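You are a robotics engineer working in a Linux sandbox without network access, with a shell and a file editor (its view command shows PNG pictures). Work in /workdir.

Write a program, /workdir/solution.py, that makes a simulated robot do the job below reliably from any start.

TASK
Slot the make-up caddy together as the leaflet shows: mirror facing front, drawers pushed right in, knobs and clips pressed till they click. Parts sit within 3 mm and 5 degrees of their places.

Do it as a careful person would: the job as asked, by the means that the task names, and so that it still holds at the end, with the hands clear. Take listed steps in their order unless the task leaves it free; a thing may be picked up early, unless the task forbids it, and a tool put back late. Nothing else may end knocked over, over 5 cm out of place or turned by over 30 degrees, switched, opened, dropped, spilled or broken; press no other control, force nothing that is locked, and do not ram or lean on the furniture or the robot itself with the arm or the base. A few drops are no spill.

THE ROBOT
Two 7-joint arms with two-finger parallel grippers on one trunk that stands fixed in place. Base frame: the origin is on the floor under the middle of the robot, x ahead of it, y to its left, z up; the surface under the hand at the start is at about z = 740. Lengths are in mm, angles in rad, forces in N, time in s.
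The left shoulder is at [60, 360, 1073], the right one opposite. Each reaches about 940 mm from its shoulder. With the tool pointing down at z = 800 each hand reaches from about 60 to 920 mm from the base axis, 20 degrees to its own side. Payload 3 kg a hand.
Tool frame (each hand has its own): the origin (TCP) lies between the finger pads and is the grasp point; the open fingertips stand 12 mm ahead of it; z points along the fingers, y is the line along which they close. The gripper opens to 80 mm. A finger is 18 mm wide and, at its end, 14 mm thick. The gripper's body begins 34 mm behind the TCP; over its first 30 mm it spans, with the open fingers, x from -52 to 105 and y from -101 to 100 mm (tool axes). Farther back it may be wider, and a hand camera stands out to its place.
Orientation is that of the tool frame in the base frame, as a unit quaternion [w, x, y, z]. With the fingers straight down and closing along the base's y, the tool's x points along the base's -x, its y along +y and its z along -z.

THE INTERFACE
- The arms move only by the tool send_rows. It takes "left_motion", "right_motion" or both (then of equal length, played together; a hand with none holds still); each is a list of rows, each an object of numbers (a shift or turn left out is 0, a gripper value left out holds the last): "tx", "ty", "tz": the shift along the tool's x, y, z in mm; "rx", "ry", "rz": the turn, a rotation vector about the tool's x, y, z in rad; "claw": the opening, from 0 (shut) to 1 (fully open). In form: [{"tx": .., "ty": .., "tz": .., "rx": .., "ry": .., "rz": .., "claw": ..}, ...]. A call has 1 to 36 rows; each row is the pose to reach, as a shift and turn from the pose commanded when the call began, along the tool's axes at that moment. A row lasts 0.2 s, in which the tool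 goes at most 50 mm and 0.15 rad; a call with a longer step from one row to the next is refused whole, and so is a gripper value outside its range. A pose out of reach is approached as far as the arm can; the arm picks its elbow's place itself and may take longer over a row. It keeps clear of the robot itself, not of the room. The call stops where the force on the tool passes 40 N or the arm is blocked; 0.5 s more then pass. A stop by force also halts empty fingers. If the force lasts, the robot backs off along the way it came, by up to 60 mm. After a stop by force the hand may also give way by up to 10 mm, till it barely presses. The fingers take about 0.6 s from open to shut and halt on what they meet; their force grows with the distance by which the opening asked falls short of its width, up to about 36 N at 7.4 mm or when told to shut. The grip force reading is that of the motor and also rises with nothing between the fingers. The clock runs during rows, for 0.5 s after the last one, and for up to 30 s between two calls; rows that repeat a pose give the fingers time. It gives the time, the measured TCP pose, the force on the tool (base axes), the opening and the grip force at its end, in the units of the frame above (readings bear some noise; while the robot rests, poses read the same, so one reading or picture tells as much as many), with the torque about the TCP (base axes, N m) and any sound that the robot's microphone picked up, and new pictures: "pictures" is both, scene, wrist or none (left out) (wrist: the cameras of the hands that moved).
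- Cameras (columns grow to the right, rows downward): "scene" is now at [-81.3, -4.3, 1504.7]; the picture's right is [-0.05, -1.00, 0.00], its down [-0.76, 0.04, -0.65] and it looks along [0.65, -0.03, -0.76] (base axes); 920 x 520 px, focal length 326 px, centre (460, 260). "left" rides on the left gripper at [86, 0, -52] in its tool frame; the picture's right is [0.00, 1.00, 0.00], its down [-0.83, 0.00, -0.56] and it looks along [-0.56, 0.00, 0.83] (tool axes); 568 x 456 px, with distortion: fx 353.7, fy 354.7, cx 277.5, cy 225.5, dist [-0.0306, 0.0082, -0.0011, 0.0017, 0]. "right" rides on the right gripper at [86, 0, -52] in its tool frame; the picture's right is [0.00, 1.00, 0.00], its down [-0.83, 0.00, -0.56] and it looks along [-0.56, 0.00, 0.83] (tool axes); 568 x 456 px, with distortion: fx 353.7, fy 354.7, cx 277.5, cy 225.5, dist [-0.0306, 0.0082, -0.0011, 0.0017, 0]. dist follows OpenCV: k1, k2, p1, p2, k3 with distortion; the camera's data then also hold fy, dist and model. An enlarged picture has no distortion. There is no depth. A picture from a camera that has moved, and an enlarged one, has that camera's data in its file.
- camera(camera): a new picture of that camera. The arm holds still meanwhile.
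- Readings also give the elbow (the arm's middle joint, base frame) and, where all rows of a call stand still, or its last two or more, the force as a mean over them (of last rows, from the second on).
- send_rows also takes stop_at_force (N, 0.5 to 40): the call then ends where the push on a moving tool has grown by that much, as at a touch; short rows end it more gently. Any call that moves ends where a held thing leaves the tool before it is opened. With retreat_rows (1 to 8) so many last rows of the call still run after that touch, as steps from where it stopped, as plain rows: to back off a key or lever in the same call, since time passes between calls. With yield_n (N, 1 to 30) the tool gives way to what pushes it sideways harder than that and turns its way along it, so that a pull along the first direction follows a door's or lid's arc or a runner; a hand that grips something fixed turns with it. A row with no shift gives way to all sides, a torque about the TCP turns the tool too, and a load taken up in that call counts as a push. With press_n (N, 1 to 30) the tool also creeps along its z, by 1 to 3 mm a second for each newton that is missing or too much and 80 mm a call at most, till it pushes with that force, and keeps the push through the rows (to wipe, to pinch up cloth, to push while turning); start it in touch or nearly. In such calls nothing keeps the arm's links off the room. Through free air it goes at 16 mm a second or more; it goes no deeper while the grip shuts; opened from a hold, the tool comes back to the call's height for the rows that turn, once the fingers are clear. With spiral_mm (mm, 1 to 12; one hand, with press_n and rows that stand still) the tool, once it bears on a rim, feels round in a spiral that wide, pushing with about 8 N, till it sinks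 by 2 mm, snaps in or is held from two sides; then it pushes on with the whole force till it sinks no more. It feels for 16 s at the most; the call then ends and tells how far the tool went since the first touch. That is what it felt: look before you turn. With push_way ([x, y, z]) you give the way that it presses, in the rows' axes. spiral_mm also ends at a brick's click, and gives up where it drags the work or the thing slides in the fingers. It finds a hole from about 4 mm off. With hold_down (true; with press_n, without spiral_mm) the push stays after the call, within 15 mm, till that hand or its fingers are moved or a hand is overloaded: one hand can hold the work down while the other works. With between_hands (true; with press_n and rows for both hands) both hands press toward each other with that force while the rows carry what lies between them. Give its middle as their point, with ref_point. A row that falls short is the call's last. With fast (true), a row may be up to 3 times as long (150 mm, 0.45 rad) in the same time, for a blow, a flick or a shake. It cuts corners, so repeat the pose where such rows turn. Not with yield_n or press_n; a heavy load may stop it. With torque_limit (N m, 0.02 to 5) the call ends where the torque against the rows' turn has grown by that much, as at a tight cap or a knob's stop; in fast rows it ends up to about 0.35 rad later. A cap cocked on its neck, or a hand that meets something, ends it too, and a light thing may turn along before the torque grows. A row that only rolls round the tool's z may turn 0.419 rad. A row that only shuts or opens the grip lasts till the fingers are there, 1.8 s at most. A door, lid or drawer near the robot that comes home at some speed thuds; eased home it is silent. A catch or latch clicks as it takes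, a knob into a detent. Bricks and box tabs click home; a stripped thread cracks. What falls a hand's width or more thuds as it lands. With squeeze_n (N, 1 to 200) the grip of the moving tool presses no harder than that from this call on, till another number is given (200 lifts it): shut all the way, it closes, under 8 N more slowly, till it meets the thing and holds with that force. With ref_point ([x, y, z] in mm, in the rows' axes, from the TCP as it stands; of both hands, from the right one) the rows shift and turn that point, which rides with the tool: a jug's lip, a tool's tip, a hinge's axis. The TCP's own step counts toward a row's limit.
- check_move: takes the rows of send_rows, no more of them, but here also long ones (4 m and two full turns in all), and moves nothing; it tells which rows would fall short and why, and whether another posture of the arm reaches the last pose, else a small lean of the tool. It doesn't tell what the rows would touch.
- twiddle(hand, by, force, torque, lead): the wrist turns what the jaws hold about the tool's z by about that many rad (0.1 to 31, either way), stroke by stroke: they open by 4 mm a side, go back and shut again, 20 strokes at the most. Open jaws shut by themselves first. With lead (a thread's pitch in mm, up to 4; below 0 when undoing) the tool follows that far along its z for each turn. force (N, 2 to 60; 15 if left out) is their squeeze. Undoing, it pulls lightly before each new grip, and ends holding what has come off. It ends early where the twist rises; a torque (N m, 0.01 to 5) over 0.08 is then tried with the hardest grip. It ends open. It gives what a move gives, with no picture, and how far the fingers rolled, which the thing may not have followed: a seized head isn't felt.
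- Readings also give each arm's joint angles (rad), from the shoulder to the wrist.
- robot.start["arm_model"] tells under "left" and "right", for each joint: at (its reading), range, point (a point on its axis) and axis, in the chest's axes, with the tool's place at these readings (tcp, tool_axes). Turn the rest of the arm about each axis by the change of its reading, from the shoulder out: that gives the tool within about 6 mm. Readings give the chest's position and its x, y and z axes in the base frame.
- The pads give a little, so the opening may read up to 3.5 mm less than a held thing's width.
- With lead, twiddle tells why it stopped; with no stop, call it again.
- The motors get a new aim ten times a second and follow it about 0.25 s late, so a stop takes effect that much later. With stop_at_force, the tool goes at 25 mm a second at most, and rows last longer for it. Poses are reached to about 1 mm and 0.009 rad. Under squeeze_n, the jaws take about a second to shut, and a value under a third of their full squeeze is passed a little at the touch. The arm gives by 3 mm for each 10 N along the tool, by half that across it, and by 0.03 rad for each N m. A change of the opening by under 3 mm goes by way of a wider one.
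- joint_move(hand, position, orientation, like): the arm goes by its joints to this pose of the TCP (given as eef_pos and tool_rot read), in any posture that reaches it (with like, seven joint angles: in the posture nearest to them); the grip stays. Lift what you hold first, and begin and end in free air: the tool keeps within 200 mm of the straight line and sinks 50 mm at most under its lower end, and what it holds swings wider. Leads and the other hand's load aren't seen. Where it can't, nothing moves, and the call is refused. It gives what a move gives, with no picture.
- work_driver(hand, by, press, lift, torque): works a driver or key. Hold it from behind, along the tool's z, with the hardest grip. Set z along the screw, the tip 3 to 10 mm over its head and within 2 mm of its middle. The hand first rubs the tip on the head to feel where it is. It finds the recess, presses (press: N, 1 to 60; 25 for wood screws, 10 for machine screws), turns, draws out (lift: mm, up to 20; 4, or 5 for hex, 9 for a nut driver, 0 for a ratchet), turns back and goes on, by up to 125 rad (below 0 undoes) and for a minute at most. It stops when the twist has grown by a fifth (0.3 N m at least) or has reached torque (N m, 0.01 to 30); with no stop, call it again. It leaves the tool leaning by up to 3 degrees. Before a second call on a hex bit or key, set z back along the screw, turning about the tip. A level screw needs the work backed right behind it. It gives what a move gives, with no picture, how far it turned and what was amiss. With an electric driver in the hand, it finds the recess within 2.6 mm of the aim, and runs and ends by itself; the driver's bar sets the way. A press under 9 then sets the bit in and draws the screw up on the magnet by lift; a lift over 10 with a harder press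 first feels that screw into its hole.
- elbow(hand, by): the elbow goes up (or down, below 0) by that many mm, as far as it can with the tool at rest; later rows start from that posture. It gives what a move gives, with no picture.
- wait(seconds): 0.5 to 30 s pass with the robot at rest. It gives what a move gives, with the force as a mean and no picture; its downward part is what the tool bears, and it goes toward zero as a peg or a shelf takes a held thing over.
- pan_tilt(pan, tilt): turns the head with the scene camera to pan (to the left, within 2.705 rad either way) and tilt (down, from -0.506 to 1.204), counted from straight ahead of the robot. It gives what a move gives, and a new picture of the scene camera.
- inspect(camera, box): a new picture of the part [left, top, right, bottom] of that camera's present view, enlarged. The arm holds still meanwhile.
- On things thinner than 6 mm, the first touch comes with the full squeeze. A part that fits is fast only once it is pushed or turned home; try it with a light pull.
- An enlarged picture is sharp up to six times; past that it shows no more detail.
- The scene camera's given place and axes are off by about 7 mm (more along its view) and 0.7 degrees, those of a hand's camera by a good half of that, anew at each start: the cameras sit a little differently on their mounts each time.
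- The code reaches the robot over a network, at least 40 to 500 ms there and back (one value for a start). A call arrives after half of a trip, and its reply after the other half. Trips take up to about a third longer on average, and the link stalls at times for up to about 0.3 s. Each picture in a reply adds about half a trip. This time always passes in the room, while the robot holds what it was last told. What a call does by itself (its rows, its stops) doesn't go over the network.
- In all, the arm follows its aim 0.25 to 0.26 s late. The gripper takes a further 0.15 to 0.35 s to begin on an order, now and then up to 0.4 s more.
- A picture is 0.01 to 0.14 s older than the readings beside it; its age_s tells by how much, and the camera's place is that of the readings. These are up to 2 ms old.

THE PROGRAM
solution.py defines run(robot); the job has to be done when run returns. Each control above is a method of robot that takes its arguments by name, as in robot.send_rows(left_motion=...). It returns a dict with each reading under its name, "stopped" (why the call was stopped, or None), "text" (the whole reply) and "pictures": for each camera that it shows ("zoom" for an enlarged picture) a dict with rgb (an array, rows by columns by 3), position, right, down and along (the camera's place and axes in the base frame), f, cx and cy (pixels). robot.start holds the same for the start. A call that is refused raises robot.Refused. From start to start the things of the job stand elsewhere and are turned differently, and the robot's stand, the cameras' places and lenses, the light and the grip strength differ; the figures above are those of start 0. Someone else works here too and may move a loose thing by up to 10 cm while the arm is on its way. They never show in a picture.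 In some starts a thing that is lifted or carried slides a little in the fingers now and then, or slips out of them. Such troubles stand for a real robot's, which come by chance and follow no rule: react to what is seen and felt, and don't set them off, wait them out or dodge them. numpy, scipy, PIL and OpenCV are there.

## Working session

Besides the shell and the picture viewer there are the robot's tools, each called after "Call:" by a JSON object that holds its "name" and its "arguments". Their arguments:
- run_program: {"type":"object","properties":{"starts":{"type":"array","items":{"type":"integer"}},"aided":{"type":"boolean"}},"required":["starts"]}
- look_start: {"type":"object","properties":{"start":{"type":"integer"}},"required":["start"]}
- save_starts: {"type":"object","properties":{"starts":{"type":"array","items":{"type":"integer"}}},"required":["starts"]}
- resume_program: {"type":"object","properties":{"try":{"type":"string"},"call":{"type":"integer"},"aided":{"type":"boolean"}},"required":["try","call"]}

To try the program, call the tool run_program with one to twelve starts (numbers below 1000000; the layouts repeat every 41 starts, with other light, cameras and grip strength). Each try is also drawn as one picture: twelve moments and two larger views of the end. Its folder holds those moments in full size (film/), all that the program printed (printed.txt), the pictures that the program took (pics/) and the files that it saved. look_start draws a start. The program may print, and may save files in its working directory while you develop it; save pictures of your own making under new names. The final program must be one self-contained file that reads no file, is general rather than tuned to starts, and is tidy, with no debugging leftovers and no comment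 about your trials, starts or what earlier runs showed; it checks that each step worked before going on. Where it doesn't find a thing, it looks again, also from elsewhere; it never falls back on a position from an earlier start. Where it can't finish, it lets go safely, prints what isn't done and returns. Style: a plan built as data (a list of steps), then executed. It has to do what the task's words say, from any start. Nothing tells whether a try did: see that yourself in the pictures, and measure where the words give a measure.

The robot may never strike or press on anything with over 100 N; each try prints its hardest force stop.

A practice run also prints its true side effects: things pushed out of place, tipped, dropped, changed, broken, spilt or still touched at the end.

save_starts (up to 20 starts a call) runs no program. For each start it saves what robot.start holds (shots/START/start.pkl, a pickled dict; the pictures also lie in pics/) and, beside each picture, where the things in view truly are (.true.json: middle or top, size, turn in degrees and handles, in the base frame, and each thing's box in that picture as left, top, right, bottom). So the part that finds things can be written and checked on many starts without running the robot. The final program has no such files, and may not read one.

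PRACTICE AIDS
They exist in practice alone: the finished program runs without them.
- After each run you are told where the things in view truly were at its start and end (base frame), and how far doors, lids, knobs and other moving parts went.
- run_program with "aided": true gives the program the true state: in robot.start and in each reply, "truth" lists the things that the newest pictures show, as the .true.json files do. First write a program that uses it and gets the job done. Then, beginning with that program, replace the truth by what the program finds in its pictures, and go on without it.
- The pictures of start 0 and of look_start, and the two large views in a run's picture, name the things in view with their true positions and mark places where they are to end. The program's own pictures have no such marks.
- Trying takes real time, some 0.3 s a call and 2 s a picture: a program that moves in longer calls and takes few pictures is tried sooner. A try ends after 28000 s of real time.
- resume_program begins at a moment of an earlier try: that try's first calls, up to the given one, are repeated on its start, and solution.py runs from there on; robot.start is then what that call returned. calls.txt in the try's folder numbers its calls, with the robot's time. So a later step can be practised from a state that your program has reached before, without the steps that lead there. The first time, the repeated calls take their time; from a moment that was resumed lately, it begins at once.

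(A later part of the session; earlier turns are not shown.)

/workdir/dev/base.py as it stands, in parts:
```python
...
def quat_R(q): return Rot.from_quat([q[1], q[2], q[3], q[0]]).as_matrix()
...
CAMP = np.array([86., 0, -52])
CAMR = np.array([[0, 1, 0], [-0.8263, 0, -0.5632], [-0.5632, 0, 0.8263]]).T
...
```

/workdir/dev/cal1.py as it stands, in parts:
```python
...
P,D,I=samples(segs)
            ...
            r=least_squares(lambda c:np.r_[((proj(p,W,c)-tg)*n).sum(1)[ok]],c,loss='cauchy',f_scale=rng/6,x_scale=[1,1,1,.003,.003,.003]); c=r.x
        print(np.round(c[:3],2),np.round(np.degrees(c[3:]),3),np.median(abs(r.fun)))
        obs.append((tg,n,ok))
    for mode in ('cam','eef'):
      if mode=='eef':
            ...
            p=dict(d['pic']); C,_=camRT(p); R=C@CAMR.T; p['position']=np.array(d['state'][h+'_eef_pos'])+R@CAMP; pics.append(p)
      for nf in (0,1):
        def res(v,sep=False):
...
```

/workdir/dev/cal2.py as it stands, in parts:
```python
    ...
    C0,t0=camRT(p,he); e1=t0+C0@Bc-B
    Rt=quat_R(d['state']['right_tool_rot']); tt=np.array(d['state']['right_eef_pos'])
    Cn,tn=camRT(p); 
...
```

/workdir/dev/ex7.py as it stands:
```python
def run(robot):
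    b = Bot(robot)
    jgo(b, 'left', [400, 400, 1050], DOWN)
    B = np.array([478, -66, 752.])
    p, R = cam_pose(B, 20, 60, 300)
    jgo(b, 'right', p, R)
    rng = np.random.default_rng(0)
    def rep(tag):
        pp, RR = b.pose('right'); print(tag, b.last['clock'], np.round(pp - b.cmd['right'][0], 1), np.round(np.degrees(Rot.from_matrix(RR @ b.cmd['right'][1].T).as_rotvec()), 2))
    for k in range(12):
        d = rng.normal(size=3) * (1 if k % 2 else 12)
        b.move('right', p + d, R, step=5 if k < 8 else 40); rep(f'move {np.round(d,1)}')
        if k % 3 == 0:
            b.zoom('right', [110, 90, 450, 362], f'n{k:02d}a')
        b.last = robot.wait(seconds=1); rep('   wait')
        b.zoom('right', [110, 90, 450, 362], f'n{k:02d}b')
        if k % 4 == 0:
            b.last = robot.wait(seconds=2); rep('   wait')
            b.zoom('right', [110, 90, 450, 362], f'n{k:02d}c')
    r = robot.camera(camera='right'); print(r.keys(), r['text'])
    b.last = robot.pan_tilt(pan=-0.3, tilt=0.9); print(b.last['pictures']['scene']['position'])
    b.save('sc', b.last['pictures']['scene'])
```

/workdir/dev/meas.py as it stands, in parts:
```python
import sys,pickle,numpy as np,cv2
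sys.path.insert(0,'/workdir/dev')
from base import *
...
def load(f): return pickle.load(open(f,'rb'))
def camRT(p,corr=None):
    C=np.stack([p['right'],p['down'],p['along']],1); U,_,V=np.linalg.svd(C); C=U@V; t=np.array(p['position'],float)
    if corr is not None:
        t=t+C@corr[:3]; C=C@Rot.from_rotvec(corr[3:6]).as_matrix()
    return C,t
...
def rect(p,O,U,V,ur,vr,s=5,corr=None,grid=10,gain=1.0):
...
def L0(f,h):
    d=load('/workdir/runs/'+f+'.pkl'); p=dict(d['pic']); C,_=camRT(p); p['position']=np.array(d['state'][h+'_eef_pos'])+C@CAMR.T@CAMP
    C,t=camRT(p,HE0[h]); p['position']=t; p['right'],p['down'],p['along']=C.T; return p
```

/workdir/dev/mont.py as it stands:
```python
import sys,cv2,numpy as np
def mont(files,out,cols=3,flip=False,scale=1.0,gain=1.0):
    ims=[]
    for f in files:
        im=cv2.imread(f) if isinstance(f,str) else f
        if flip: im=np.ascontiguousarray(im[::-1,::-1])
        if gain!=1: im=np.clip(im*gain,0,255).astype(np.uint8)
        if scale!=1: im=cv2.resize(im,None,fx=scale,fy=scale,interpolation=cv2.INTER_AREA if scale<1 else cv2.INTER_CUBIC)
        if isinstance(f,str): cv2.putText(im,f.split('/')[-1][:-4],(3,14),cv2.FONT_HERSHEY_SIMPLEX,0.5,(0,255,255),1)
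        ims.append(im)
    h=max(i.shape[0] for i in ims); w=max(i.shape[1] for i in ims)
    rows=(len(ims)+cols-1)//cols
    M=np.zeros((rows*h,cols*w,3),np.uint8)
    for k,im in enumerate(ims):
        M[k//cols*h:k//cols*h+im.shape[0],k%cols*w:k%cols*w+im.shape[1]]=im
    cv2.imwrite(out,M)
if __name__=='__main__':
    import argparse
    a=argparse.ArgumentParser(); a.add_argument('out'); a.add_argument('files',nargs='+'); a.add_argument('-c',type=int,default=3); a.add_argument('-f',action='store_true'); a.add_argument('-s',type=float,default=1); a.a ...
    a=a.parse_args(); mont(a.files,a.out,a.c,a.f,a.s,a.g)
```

View /workdir/pics/m1.png

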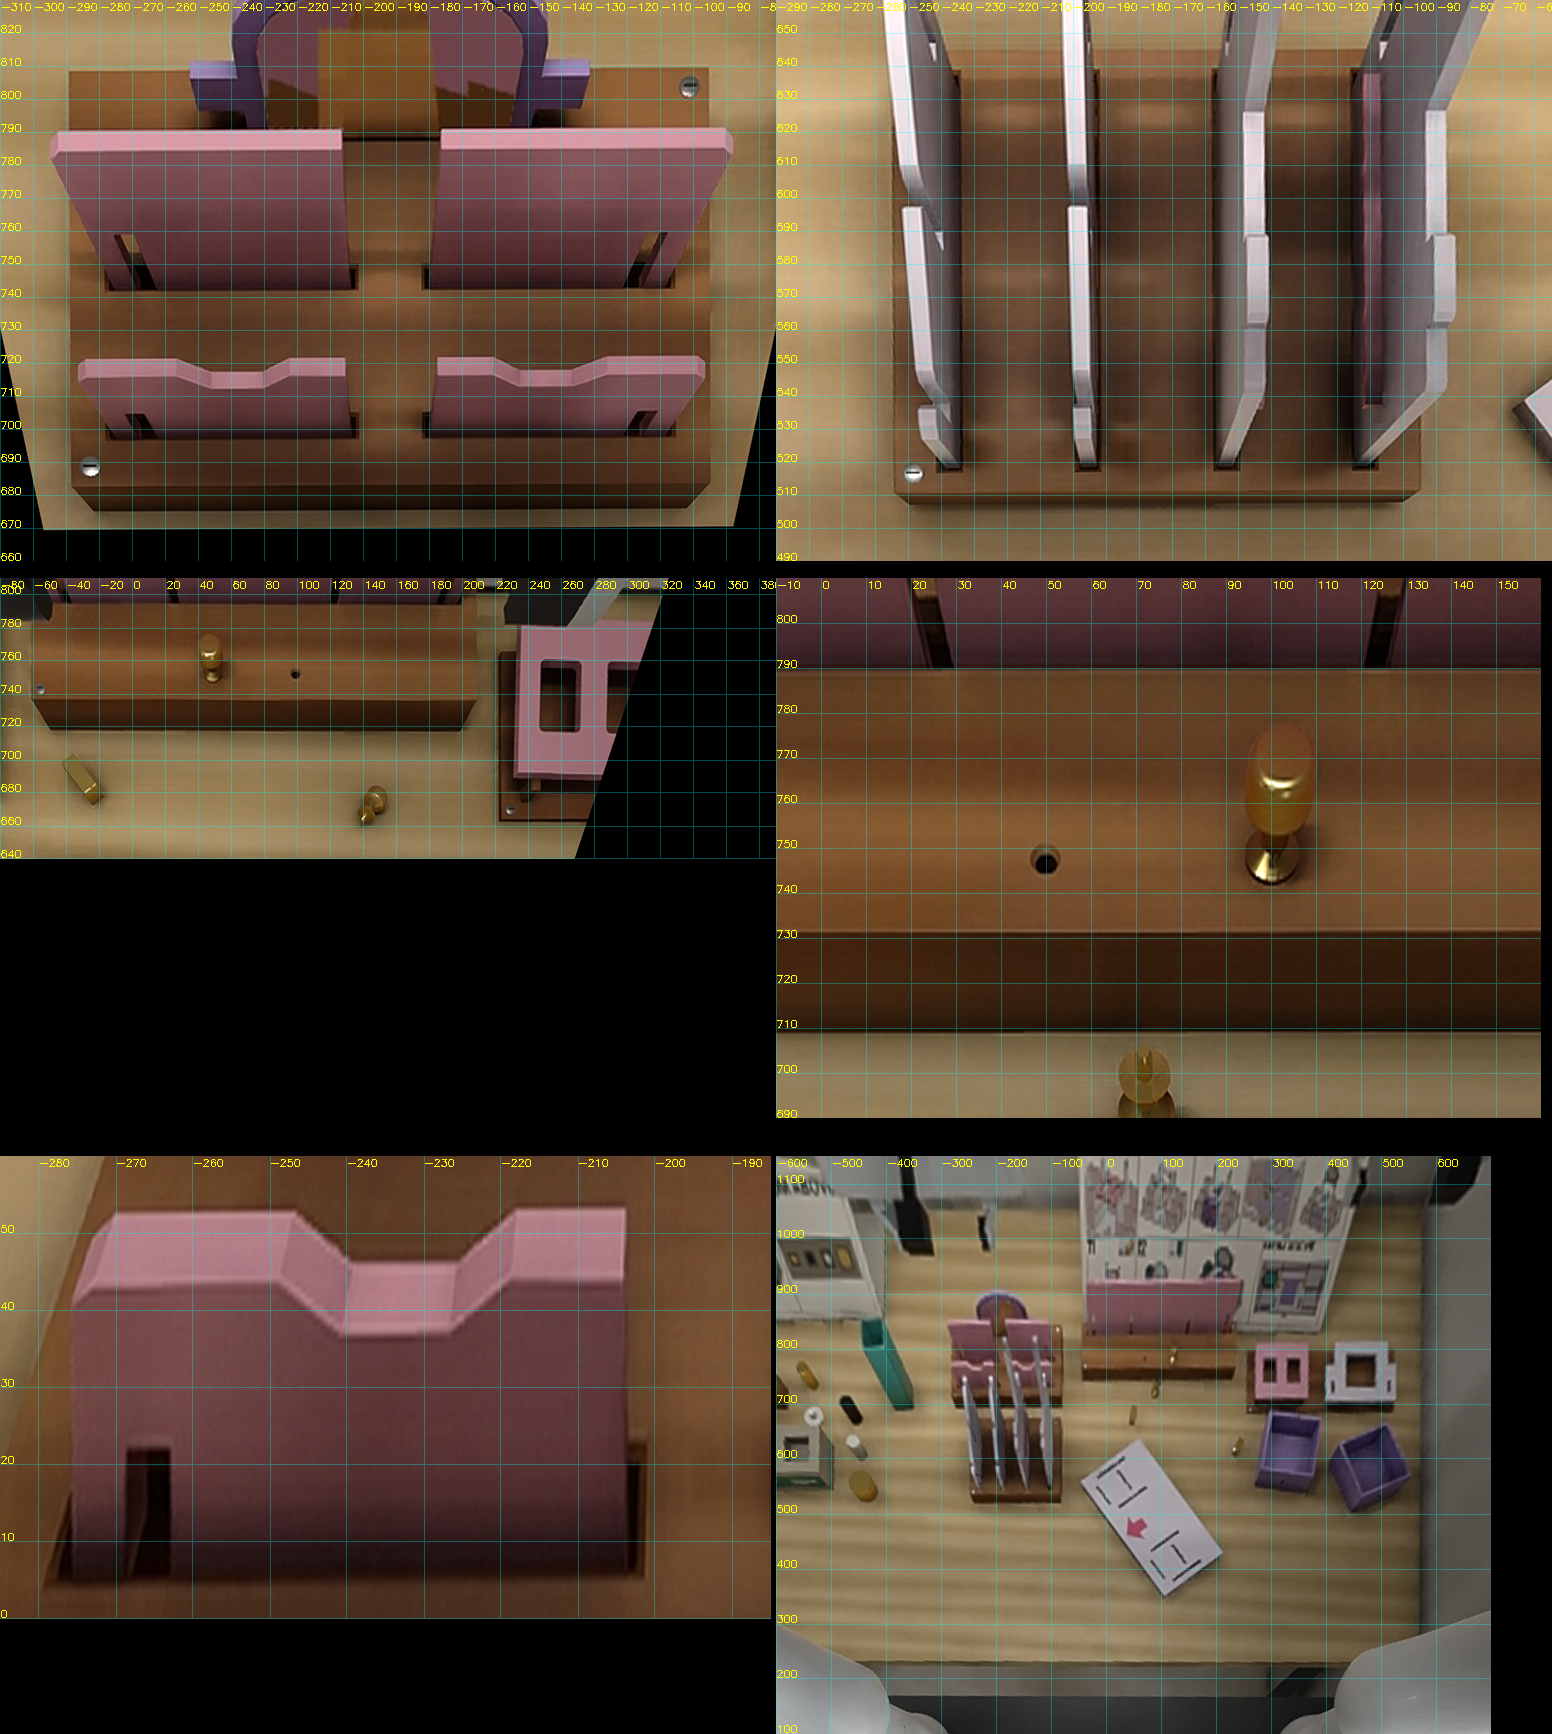

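```bash
cd /workdir; python3 - <<'EOF'
import sys; sys.path.insert(0,'/workdir/dev')
from meas import *
def und(p):
    if 'dist' not in p: return p
    K=np.array([[p['f'],0,p['cx']],[0,p['fy'],p['cy']],[0,0,1]]); K2=K.copy(); K2[1,1]=p['f']
    q=dict(p); q['rgb']=cv2.undistort(p['rgb'],K,np.array(p['dist']),None,K2); return q
ps=[und(L0(f,'right')) for f in ('004_start0/leaf','005_start0/leafb','005_start0/leafc')]
sift=cv2.SIFT_create(); F=[sift.detectAndCompute(cv2.resize(cv2.cvtColor(p['rgb'],cv2.COLOR_RGB2GRAY),None,fx=2,fy=2),None) for p in ps]
pts=[]
for i,j in ((0,1),(0,2)):
    for m,n in cv2.BFMatcher().knnMatch(F[i][1],F[j][1],k=2):
        if m.distance<0.7*n.distance:
            A=np.zeros((3,3));b=np.zeros(3);rs=[]
            for p,k in ((ps[i],F[i][0][m.queryIdx]),(ps[j],F[j][0][m.trainIdx])):
                C,t=camRT(p); u,v=np.array(k.pt)/2-.25; d=C@[(u-p['cx'])/p['f'],(v-p['cy'])/p['f'],1]; d/=np.linalg.norm(d); M=np.eye(3)-np.outer(d,d); A+=M;b+=M@t; rs.append((M,t))
            X=np.linalg.solve(A,b)
            if max(np.linalg.norm(M@(X-t)) for M,t in rs)<0.7 and 800<X[0]<1100: pts.append(X)
pts=np.array(pts); print(len(pts),pts.min(0),pts.max(0))
r=least_squares(lambda v:pts[:,0]-(v[0]+v[1]*pts[:,1]+v[2]*(pts[:,2]-740)),[830,0,.5],loss='cauchy'); print(r.x,np.degrees(np.arctan(r.x[2])),np.median(abs(r.fun)))
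ims=[]
for i in range(30):
    im=rect(pickle.load(open(f'shots/{i}/start.pkl','rb'))['pictures']['scene'],[0,0,740],[0,-1,0],[1,0,0],(-500,700),(720,1020),0.46,grid=100)
    cv2.putText(im,str(i),(30,30),0,0.7,(0,0,255),2); ims.append(im)
mont(ims,'pics/m1.png',3)
EOF
```

```text
521 [ 820.88278231 -324.6765475   761.08538955] [1016.51012545   44.42151517  992.91853814]
[8.16861085e+02 2.26622861e-02 5.72494835e-01] 29.79091441507395 0.5246535965229668
```

View /workdir/pics/m1.png

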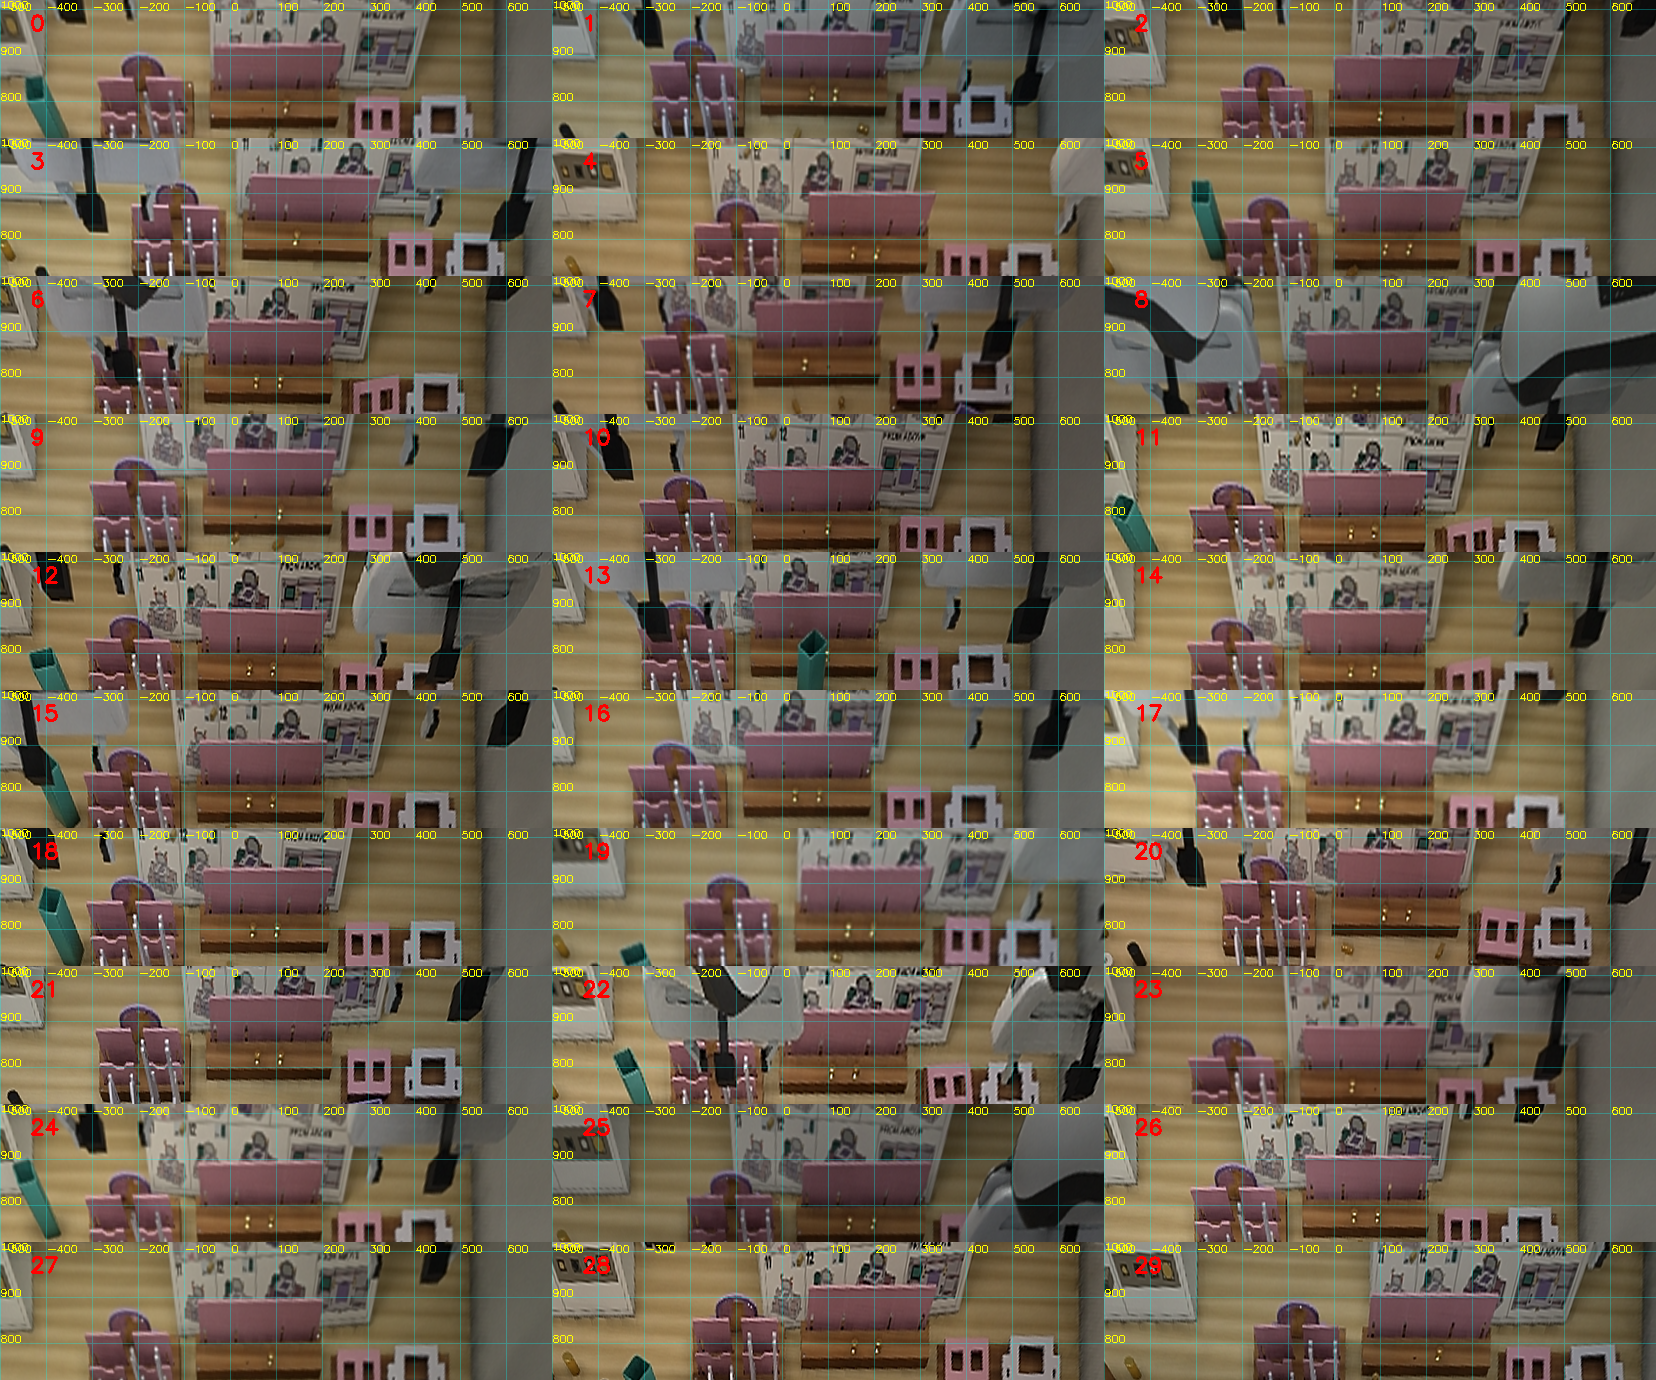

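```bash
cd /workdir/dev; python3 - <<'EOF'
import re
s=open('cal1.py').read()
s=s.replace("for mode in ('cam','eef'):","for mode in ('eef','quat'):").replace("      for nf in (0,1):","""      if mode=='quat':
        pics=[]
        for d in ds:
            p=dict(d['pic']); R=quat_R(d['state'][h+'_tool_rot']); p['position']=np.array(d['state'][h+'_eef_pos'])+R@CAMP; p['right'],p['down'],p['along']=(R@CAMR).T; pics.append(p)
      for nf in (0,):""").replace("        print(np.round(c[:3],2)","        0 and print(np.round(c[:3],2)")
exec(s)
import pickle
for i in range(0,30,3):
    s=pickle.load(open(f'../shots/{i}/start.pkl','rb'))
    for h in ('left','right'):
        p=s['pictures'][h]; R=quat_R(s[h+'_tool_rot']); C,t=camRT(p)
        print(i,np.round(R.T@(t-s[h+'_eef_pos']),1),np.round(np.degrees(Rot.from_matrix(CAMR.T@R.T@C).as_rotvec()),2),p['f'],p['cx'],p['cy'],end=' | ')
    print(s['pictures']['scene']['f'],s['pictures']['left']['rgb'].shape)
EOF
python3 - <<'EOF'
from meas import *
ims=[]
def side(f,P,ur,vr,s):
    p=L0(f,'right'); d=np.array(P)-p['position']; d[2]=0; d/=np.linalg.norm(d); print(f,np.degrees(np.arctan2(p['position'][2]-P[2],np.linalg.norm((np.array(P)-p['position'])[:2]))))
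    return rect(p,P,[d[1],-d[0],0],[0,0,1],ur,vr,s,grid=2,gain=1.2)
def tri(obs):
    A=np.zeros((3,3));b=np.zeros(3)
    for f,u,v in obs:
        p=L0(f,'right'); C,t=camRT(p); u=567-u; v=455-v; d=C@[(u-p['cx'])/p['f'],(v-p['cy'])/p['f'],1]; d/=np.linalg.norm(d); M=np.eye(3)-np.outer(d,d); A+=M;b+=M@t
    return np.linalg.solve(A,b)
print('peg top',tri([('006_start0/sm0_0',262,176),('006_start0/sm1_2',1600-1136,527-453)]))
print('clip corner',tri([('006_start0/sm0_3',268,541-453),('006_start0/sm1_3',381,1027-906)]),tri([('006_start0/sm0_3',345,553-453),('006_start0/sm1_3',397,1077-906)]))
ims.append(side('006_start0/bb_2',[747.5,-100,762],(-12,12),(-8,26),18) if 0 else side('006_start0/sm0_1',[747.5,-100,762],(-12,12),(-8,26),20))
K=tri([('006_start0/sm0_0',262,176),('006_start0/sm1_2',1600-1136,527-453)])
ims.append(side('006_start0/sm1_2',[K[0],K[1],740],(-12,12),(-8,26),20))
mont(ims,'../pics/m1.png',2)
EOF
```

```text
right eef he [ 2.06  1.35 -2.43] [ 0.123 -0.194  0.279] base [-0.23 -0.22  0.01 -0.49] f 0.0 [0.13, 0.11, 0.25, 0.09, 0.15, 0.06]
right quat he [ 2.33  1.69 -3.06] [ 0.199 -0.233  0.297] base [-0.65  0.15  0.62 -0.5 ] f 0.0 [0.07, 0.08, 0.25, 0.14, 0.14, 0.12]
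left eef he [ 1.48 -1.13  5.53] [-0.216  0.072 -0.14 ] base [-0.24 -0.11 -0.51 -0.21] f 0.0 [0.17, 0.14, 0.08, 0.05, 0.08, 0.21]
left quat he [ 2.56 -1.02  5.08] [-0.196 -0.143  0.101] base [-0.43  0.12 -0.16 -0.5 ] f 0.0 [0.16, 0.15, 0.22, 0.17, 0.18, 0.35]
0 [ 86.1  -0.4 -51.6] [ 0.   -0.09 -0.05] 353.7 277.5 225.5 | 0 [ 86.2   0.  -53. ] [ 0.   -0.09 -0.03] 353.7 277.5 225.5 | 326.3 (456, 568, 3)
3 [ 85.4   0.7 -50.1] [ 0.    0.1  -0.02] 353.7 277.5 225.5 | 3 [ 82.2   0.5 -45.9] [ 0.02  0.11 -0.03] 353.7 277.5 225.5 | 358.8 (456, 568, 3)
6 [ 85.8  -0.4 -51.3] [ 0.08 -0.08 -0.01] 353.7 277.5 225.5 | 6 [ 85.9   0.2 -52.9] [ 0.1  -0.06 -0.01] 353.7 277.5 225.5 | 376.1 (456, 568, 3)
9 [ 85.6   0.8 -51.1] [ 0.03  0.06 -0.02] 353.7 277.5 225.5 | 9 [ 86.7   0.6 -52.7] [ 0.02  0.05 -0.03] 353.7 277.5 225.5 | 392.3 (456, 568, 3)
12 [ 87.   -0.7 -51.3] [ 0.18 -0.11 -0.09] 353.7 277.5 225.5 | 12 [ 86.6  -0.4 -53.1] [ 0.19 -0.08 -0.12] 353.7 277.5 225.5 | 386.9 (456, 568, 3)
15 [ 87.2   0.3 -51.3] [0.05 0.02 0.01] 353.7 277.5 225.5 | 15 [ 86.8   0.  -53.1] [0.06 0.05 0.02] 353.7 277.5 225.5 | 403.1 (456, 568, 3)
18 [ 85.4  -0.2 -51. ] [ 0.04  0.05 -0.11] 353.7 277.5 225.5 | 18 [ 86.    0.6 -53. ] [ 0.05  0.07 -0.09] 353.7 277.5 225.5 | 418.9 (456, 568, 3)
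21 [ 85.6   0.2 -51.5] [ 0.02 -0.01 -0.04] 353.7 277.5 225.5 | 21 [ 85.9   0.5 -53.1] [ 0.04 -0.   -0.06] 353.7 277.5 225.5 | 423.3 (456, 568, 3)
24 [ 85.9  -0.4 -51.4] [ 0.05  0.06 -0.01] 353.7 277.5 225.5 | 24 [ 86.2   0.2 -52.9] [ 0.06  0.08 -0.04] 353.7 277.5 225.5 | 377.0 (456, 568, 3)
27 [ 86.6   0.9 -51.3] [ 0.18  0.03 -0.01] 353.7 277.5 225.5 | 27 [ 86.8   0.3 -53. ] [0.19 0.02 0.  ] 353.7 277.5 225.5 | 384.9 (456, 568, 3)
peg top [705.05264261 -71.73937055 762.11565443]
clip corner [652.51150721 -25.57248006 752.71125   ] [651.11383116 -34.21904736 752.62215612]
006_start0/sm0_1 37.42435434127054
006_start0/sm1_2 44.48631996947722
```

View /workdir/pics/m1.png

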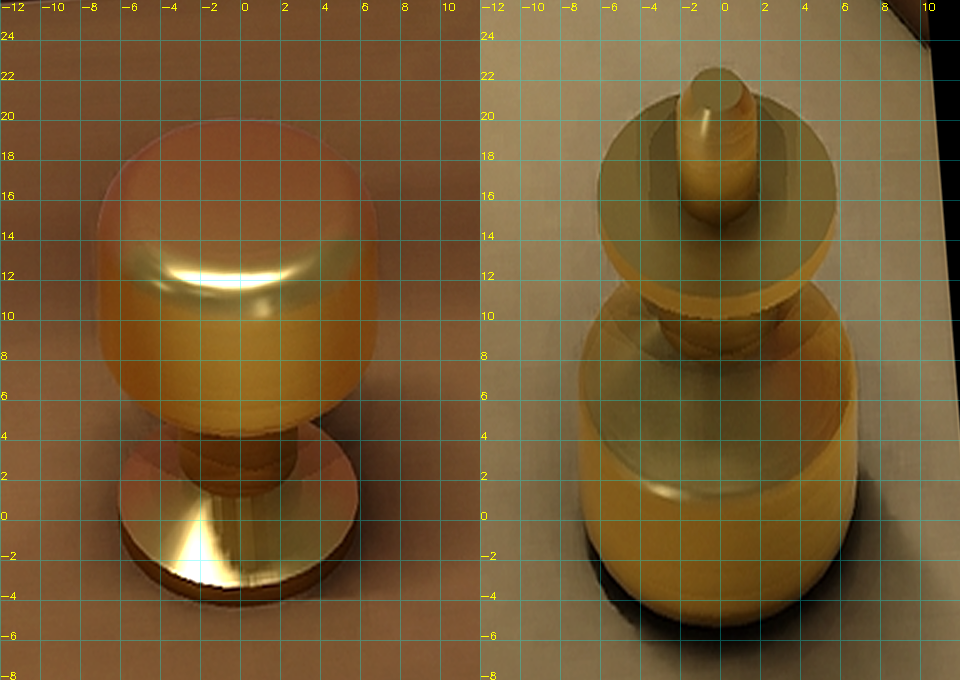

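```bash
cd /workdir; ls; ls dev runs; cat dev/base.py
```

```text
dev
pics
runs
shots
solution.py
start0
dev:
base.py
cal1.py
cal2.py
ex1.py
ex2.py
ex3.py
ex4.py
ex5.py
ex6.py
ex7.py
meas.py
mont.py

runs:
002_start1
004_start0
005_start0
006_start0
007_start1
007_start10
007_start2
007_start23
007_start27
007_start29
007_start3
007_start5
007_start7
007_start9
008_start0
009_start0
010_start0
import numpy as np, pickle, time
import cv2
from scipy.spatial.transform import Rotation as Rot

def quat_R(q): return Rot.from_quat([q[1], q[2], q[3], q[0]]).as_matrix()
def R_quat(R):
    x, y, z, w = Rot.from_matrix(R).as_quat(); return [float(w), float(x), float(y), float(z)]
def Rz(a): return Rot.from_euler('z', a, degrees=True).as_matrix()
def Ry(a): return Rot.from_euler('y', a, degrees=True).as_matrix()
def Rx(a): return Rot.from_euler('x', a, degrees=True).as_matrix()
DOWN = np.diag([-1., 1., -1.])
CAMP = np.array([86., 0, -52])
CAMR = np.array([[0, 1, 0], [-0.8263, 0, -0.5632], [-0.5632, 0, 0.8263]]).T

class Bot:
    def __init__(s, robot):
        s.r = robot; s.last = robot.start; s.n = 0
        s.cmd = {h: s.pose(h) for h in ('left', 'right')}
    def pose(s, h):
        return np.array(s.last[h + '_eef_pos'], float), quat_R(s.last[h + '_tool_rot'])
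    def rows(s, h, p, R, step=40., astep=0.13, claw=None):
        p0, R0 = s.cmd[h]
        d = R0.T @ (np.array(p, float) - p0); w = Rot.from_matrix(R0.T @ R).as_rotvec()
        n = max(1, int(np.ceil(max(np.linalg.norm(d) / step, np.linalg.norm(w) / astep))))
        out = []
        for i in range(1, n + 1):
            f = i / n
            r = dict(zip(('tx', 'ty', 'tz', 'rx', 'ry', 'rz'), map(float, np.r_[d * f, w * f])))
            if claw is not None: r['claw'] = claw
            out.append(r)
        return out
    def move(s, h, p, R, step=40., claw=None, **kw):
        rows = s.rows(h, p, R, step, claw=claw)
        s.last = s.r.send_rows(**{h + '_motion': rows}, **kw)
        if s.last['stopped']:
            print('STOPPED', s.last['text']); s.cmd[h] = s.pose(h)
        else:
            s.cmd[h] = (np.array(p, float), R)
            e = s.pose(h)[0] - p
            if np.linalg.norm(e) > 3:
                print('SHORT', e, s.last['text']); s.cmd[h] = s.pose(h)
        return s.last
    def save(s, name, pic, extra=None):
        pickle.dump(dict(pic=pic, state={k: v for k, v in s.last.items() if k != 'pictures'}, extra=extra), open(name + '.pkl', 'wb'))
        cv2.imwrite(name + '.png', pic['rgb'][..., ::-1])
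    def snap(s, cam, name):
        r = s.r.camera(camera=cam); s.last = {**s.last, **r}; s.save(name, r['pictures'][cam]); return r['pictures'][cam]
    def zoom(s, cam, box, name):
        r = s.r.inspect(camera=cam, box=[int(b) for b in box]); s.last = {**s.last, **r}; s.save(name, r['pictures']['zoom']); return r['pictures']['zoom']

def cam_pose(target, az, el, dist):
    """tool pose whose camera looks at target along heading az, el degrees downward"""
    a, e = np.radians(az), np.radians(el)
    along = np.array([np.cos(a) * np.cos(e), np.sin(a) * np.cos(e), -np.sin(e)])
    right = np.array([-np.sin(a), np.cos(a), 0.])
    C = np.stack([right, np.cross(along, right), along], 1)
    R = C @ CAMR.T
    U, _, V = np.linalg.svd(R); R = U @ V
    return np.array(target, float) - along * dist - R @ CAMP, R

def zoom_at(b, h, P, size, name):
    p, R = b.pose(h)
    q = CAMR.T @ (R.T @ (np.array(P, float) - p) - CAMP)
    u, v = 277.5 + 353.7 * q[0] / q[2], 225.5 + 354.7 * q[1] / q[2]
    w = min(568, max(95, size / q[2] * 354)); hh = w * 456 / 568
    l = np.clip(u - w / 2, 0, 568 - w); t = np.clip(v - hh / 2, 0, 456 - hh)
    return b.zoom(h, [l, t, l + w, t + hh], name)

class Arm:
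    def __init__(s, m, chest):
        s.at = np.array(m['at']); s.lo, s.hi = np.array(m['range']).T
        s.pt = np.array(m['point']) + chest; s.ax = np.array(m['axis']); s.ax /= np.linalg.norm(s.ax, axis=1)[:, None]
        s.tcp = np.array(m['tcp']) + chest; s.R0 = np.array(m['tool_axes']).T
    def fk(s, q):
        R = np.eye(3); t = np.zeros(3); pts = []; axs = []
        Rs = Rot.from_rotvec(s.ax * (q - s.at)[:, None]).as_matrix()
        for i in range(7):
            pts.append(R @ s.pt[i] + t); axs.append(R @ s.ax[i])
            t = t + R @ (s.pt[i] - Rs[i] @ s.pt[i]); R = R @ Rs[i]
        return R @ s.tcp + t, R @ s.R0, np.array(pts), np.array(axs)
    def ik(s, p, R, q0, pref=None):
        q = np.array(q0, float)
        for it in range(80):
            t, Rt, pts, axs = s.fk(q)
            e = np.r_[(p - t) / 300, Rot.from_matrix(R @ Rt.T).as_rotvec()]
            J = np.vstack([np.cross(axs, t - pts).T / 300, axs.T])
            Ji = J.T @ np.linalg.inv(J @ J.T + 1e-3 * np.eye(6))
            g = np.zeros(7); g[2] = -(q[2] - (pref or 0)); g[4] = -0.2 * q[4]
            dq = Ji @ e + (np.eye(7) - Ji @ J) @ g * (0.5 if it < 60 else 0)
            dq *= min(1, 0.4 / abs(dq).max())
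            q = np.clip(q + dq, s.lo + .05, s.hi - .05)
        return q, np.linalg.norm(e)

def jgo(b, h, p, R, q0=None):
    arm = Arm(b.r.start['arm_model'][h], np.array(b.r.start['chest position']))
    q, e = arm.ik(np.array(p, float), R, q0 if q0 is not None else [0.2, 0.2, 0, 2.0, 0, 0.9, 0.])
    t0 = b.last['clock']
    b.last = b.r.joint_move(hand=h, position=[float(x) for x in p], orientation=R_quat(R), like=[float(x) for x in q])
    pp, RR = b.pose(h)
    print('jgo', h, np.round(p), 'ik', round(e, 4), np.round(q, 2), 'got', np.round(b.last[h + '_joint angles'] - q, 2), 'err', np.round(pp - p, 1), np.round(np.degrees(Rot.from_matrix(RR @ R.T).as_rotvec()), 2), 'dt', round(b.last['clock'] - t0, 1), b.last['stopped'], b.last[h + '_elbow'])
    b.cmd[h] = (np.array(p, float), R)
def claw(b, h, c, n=1, **kw):
    b.last = b.r.send_rows(**{h + '_motion': [{'claw': c}] * n}, **kw)
    print('claw', b.last[h + '_grip_width'], b.last[h + '_grasp_force'], b.last[h + '_wrist_force'])
```

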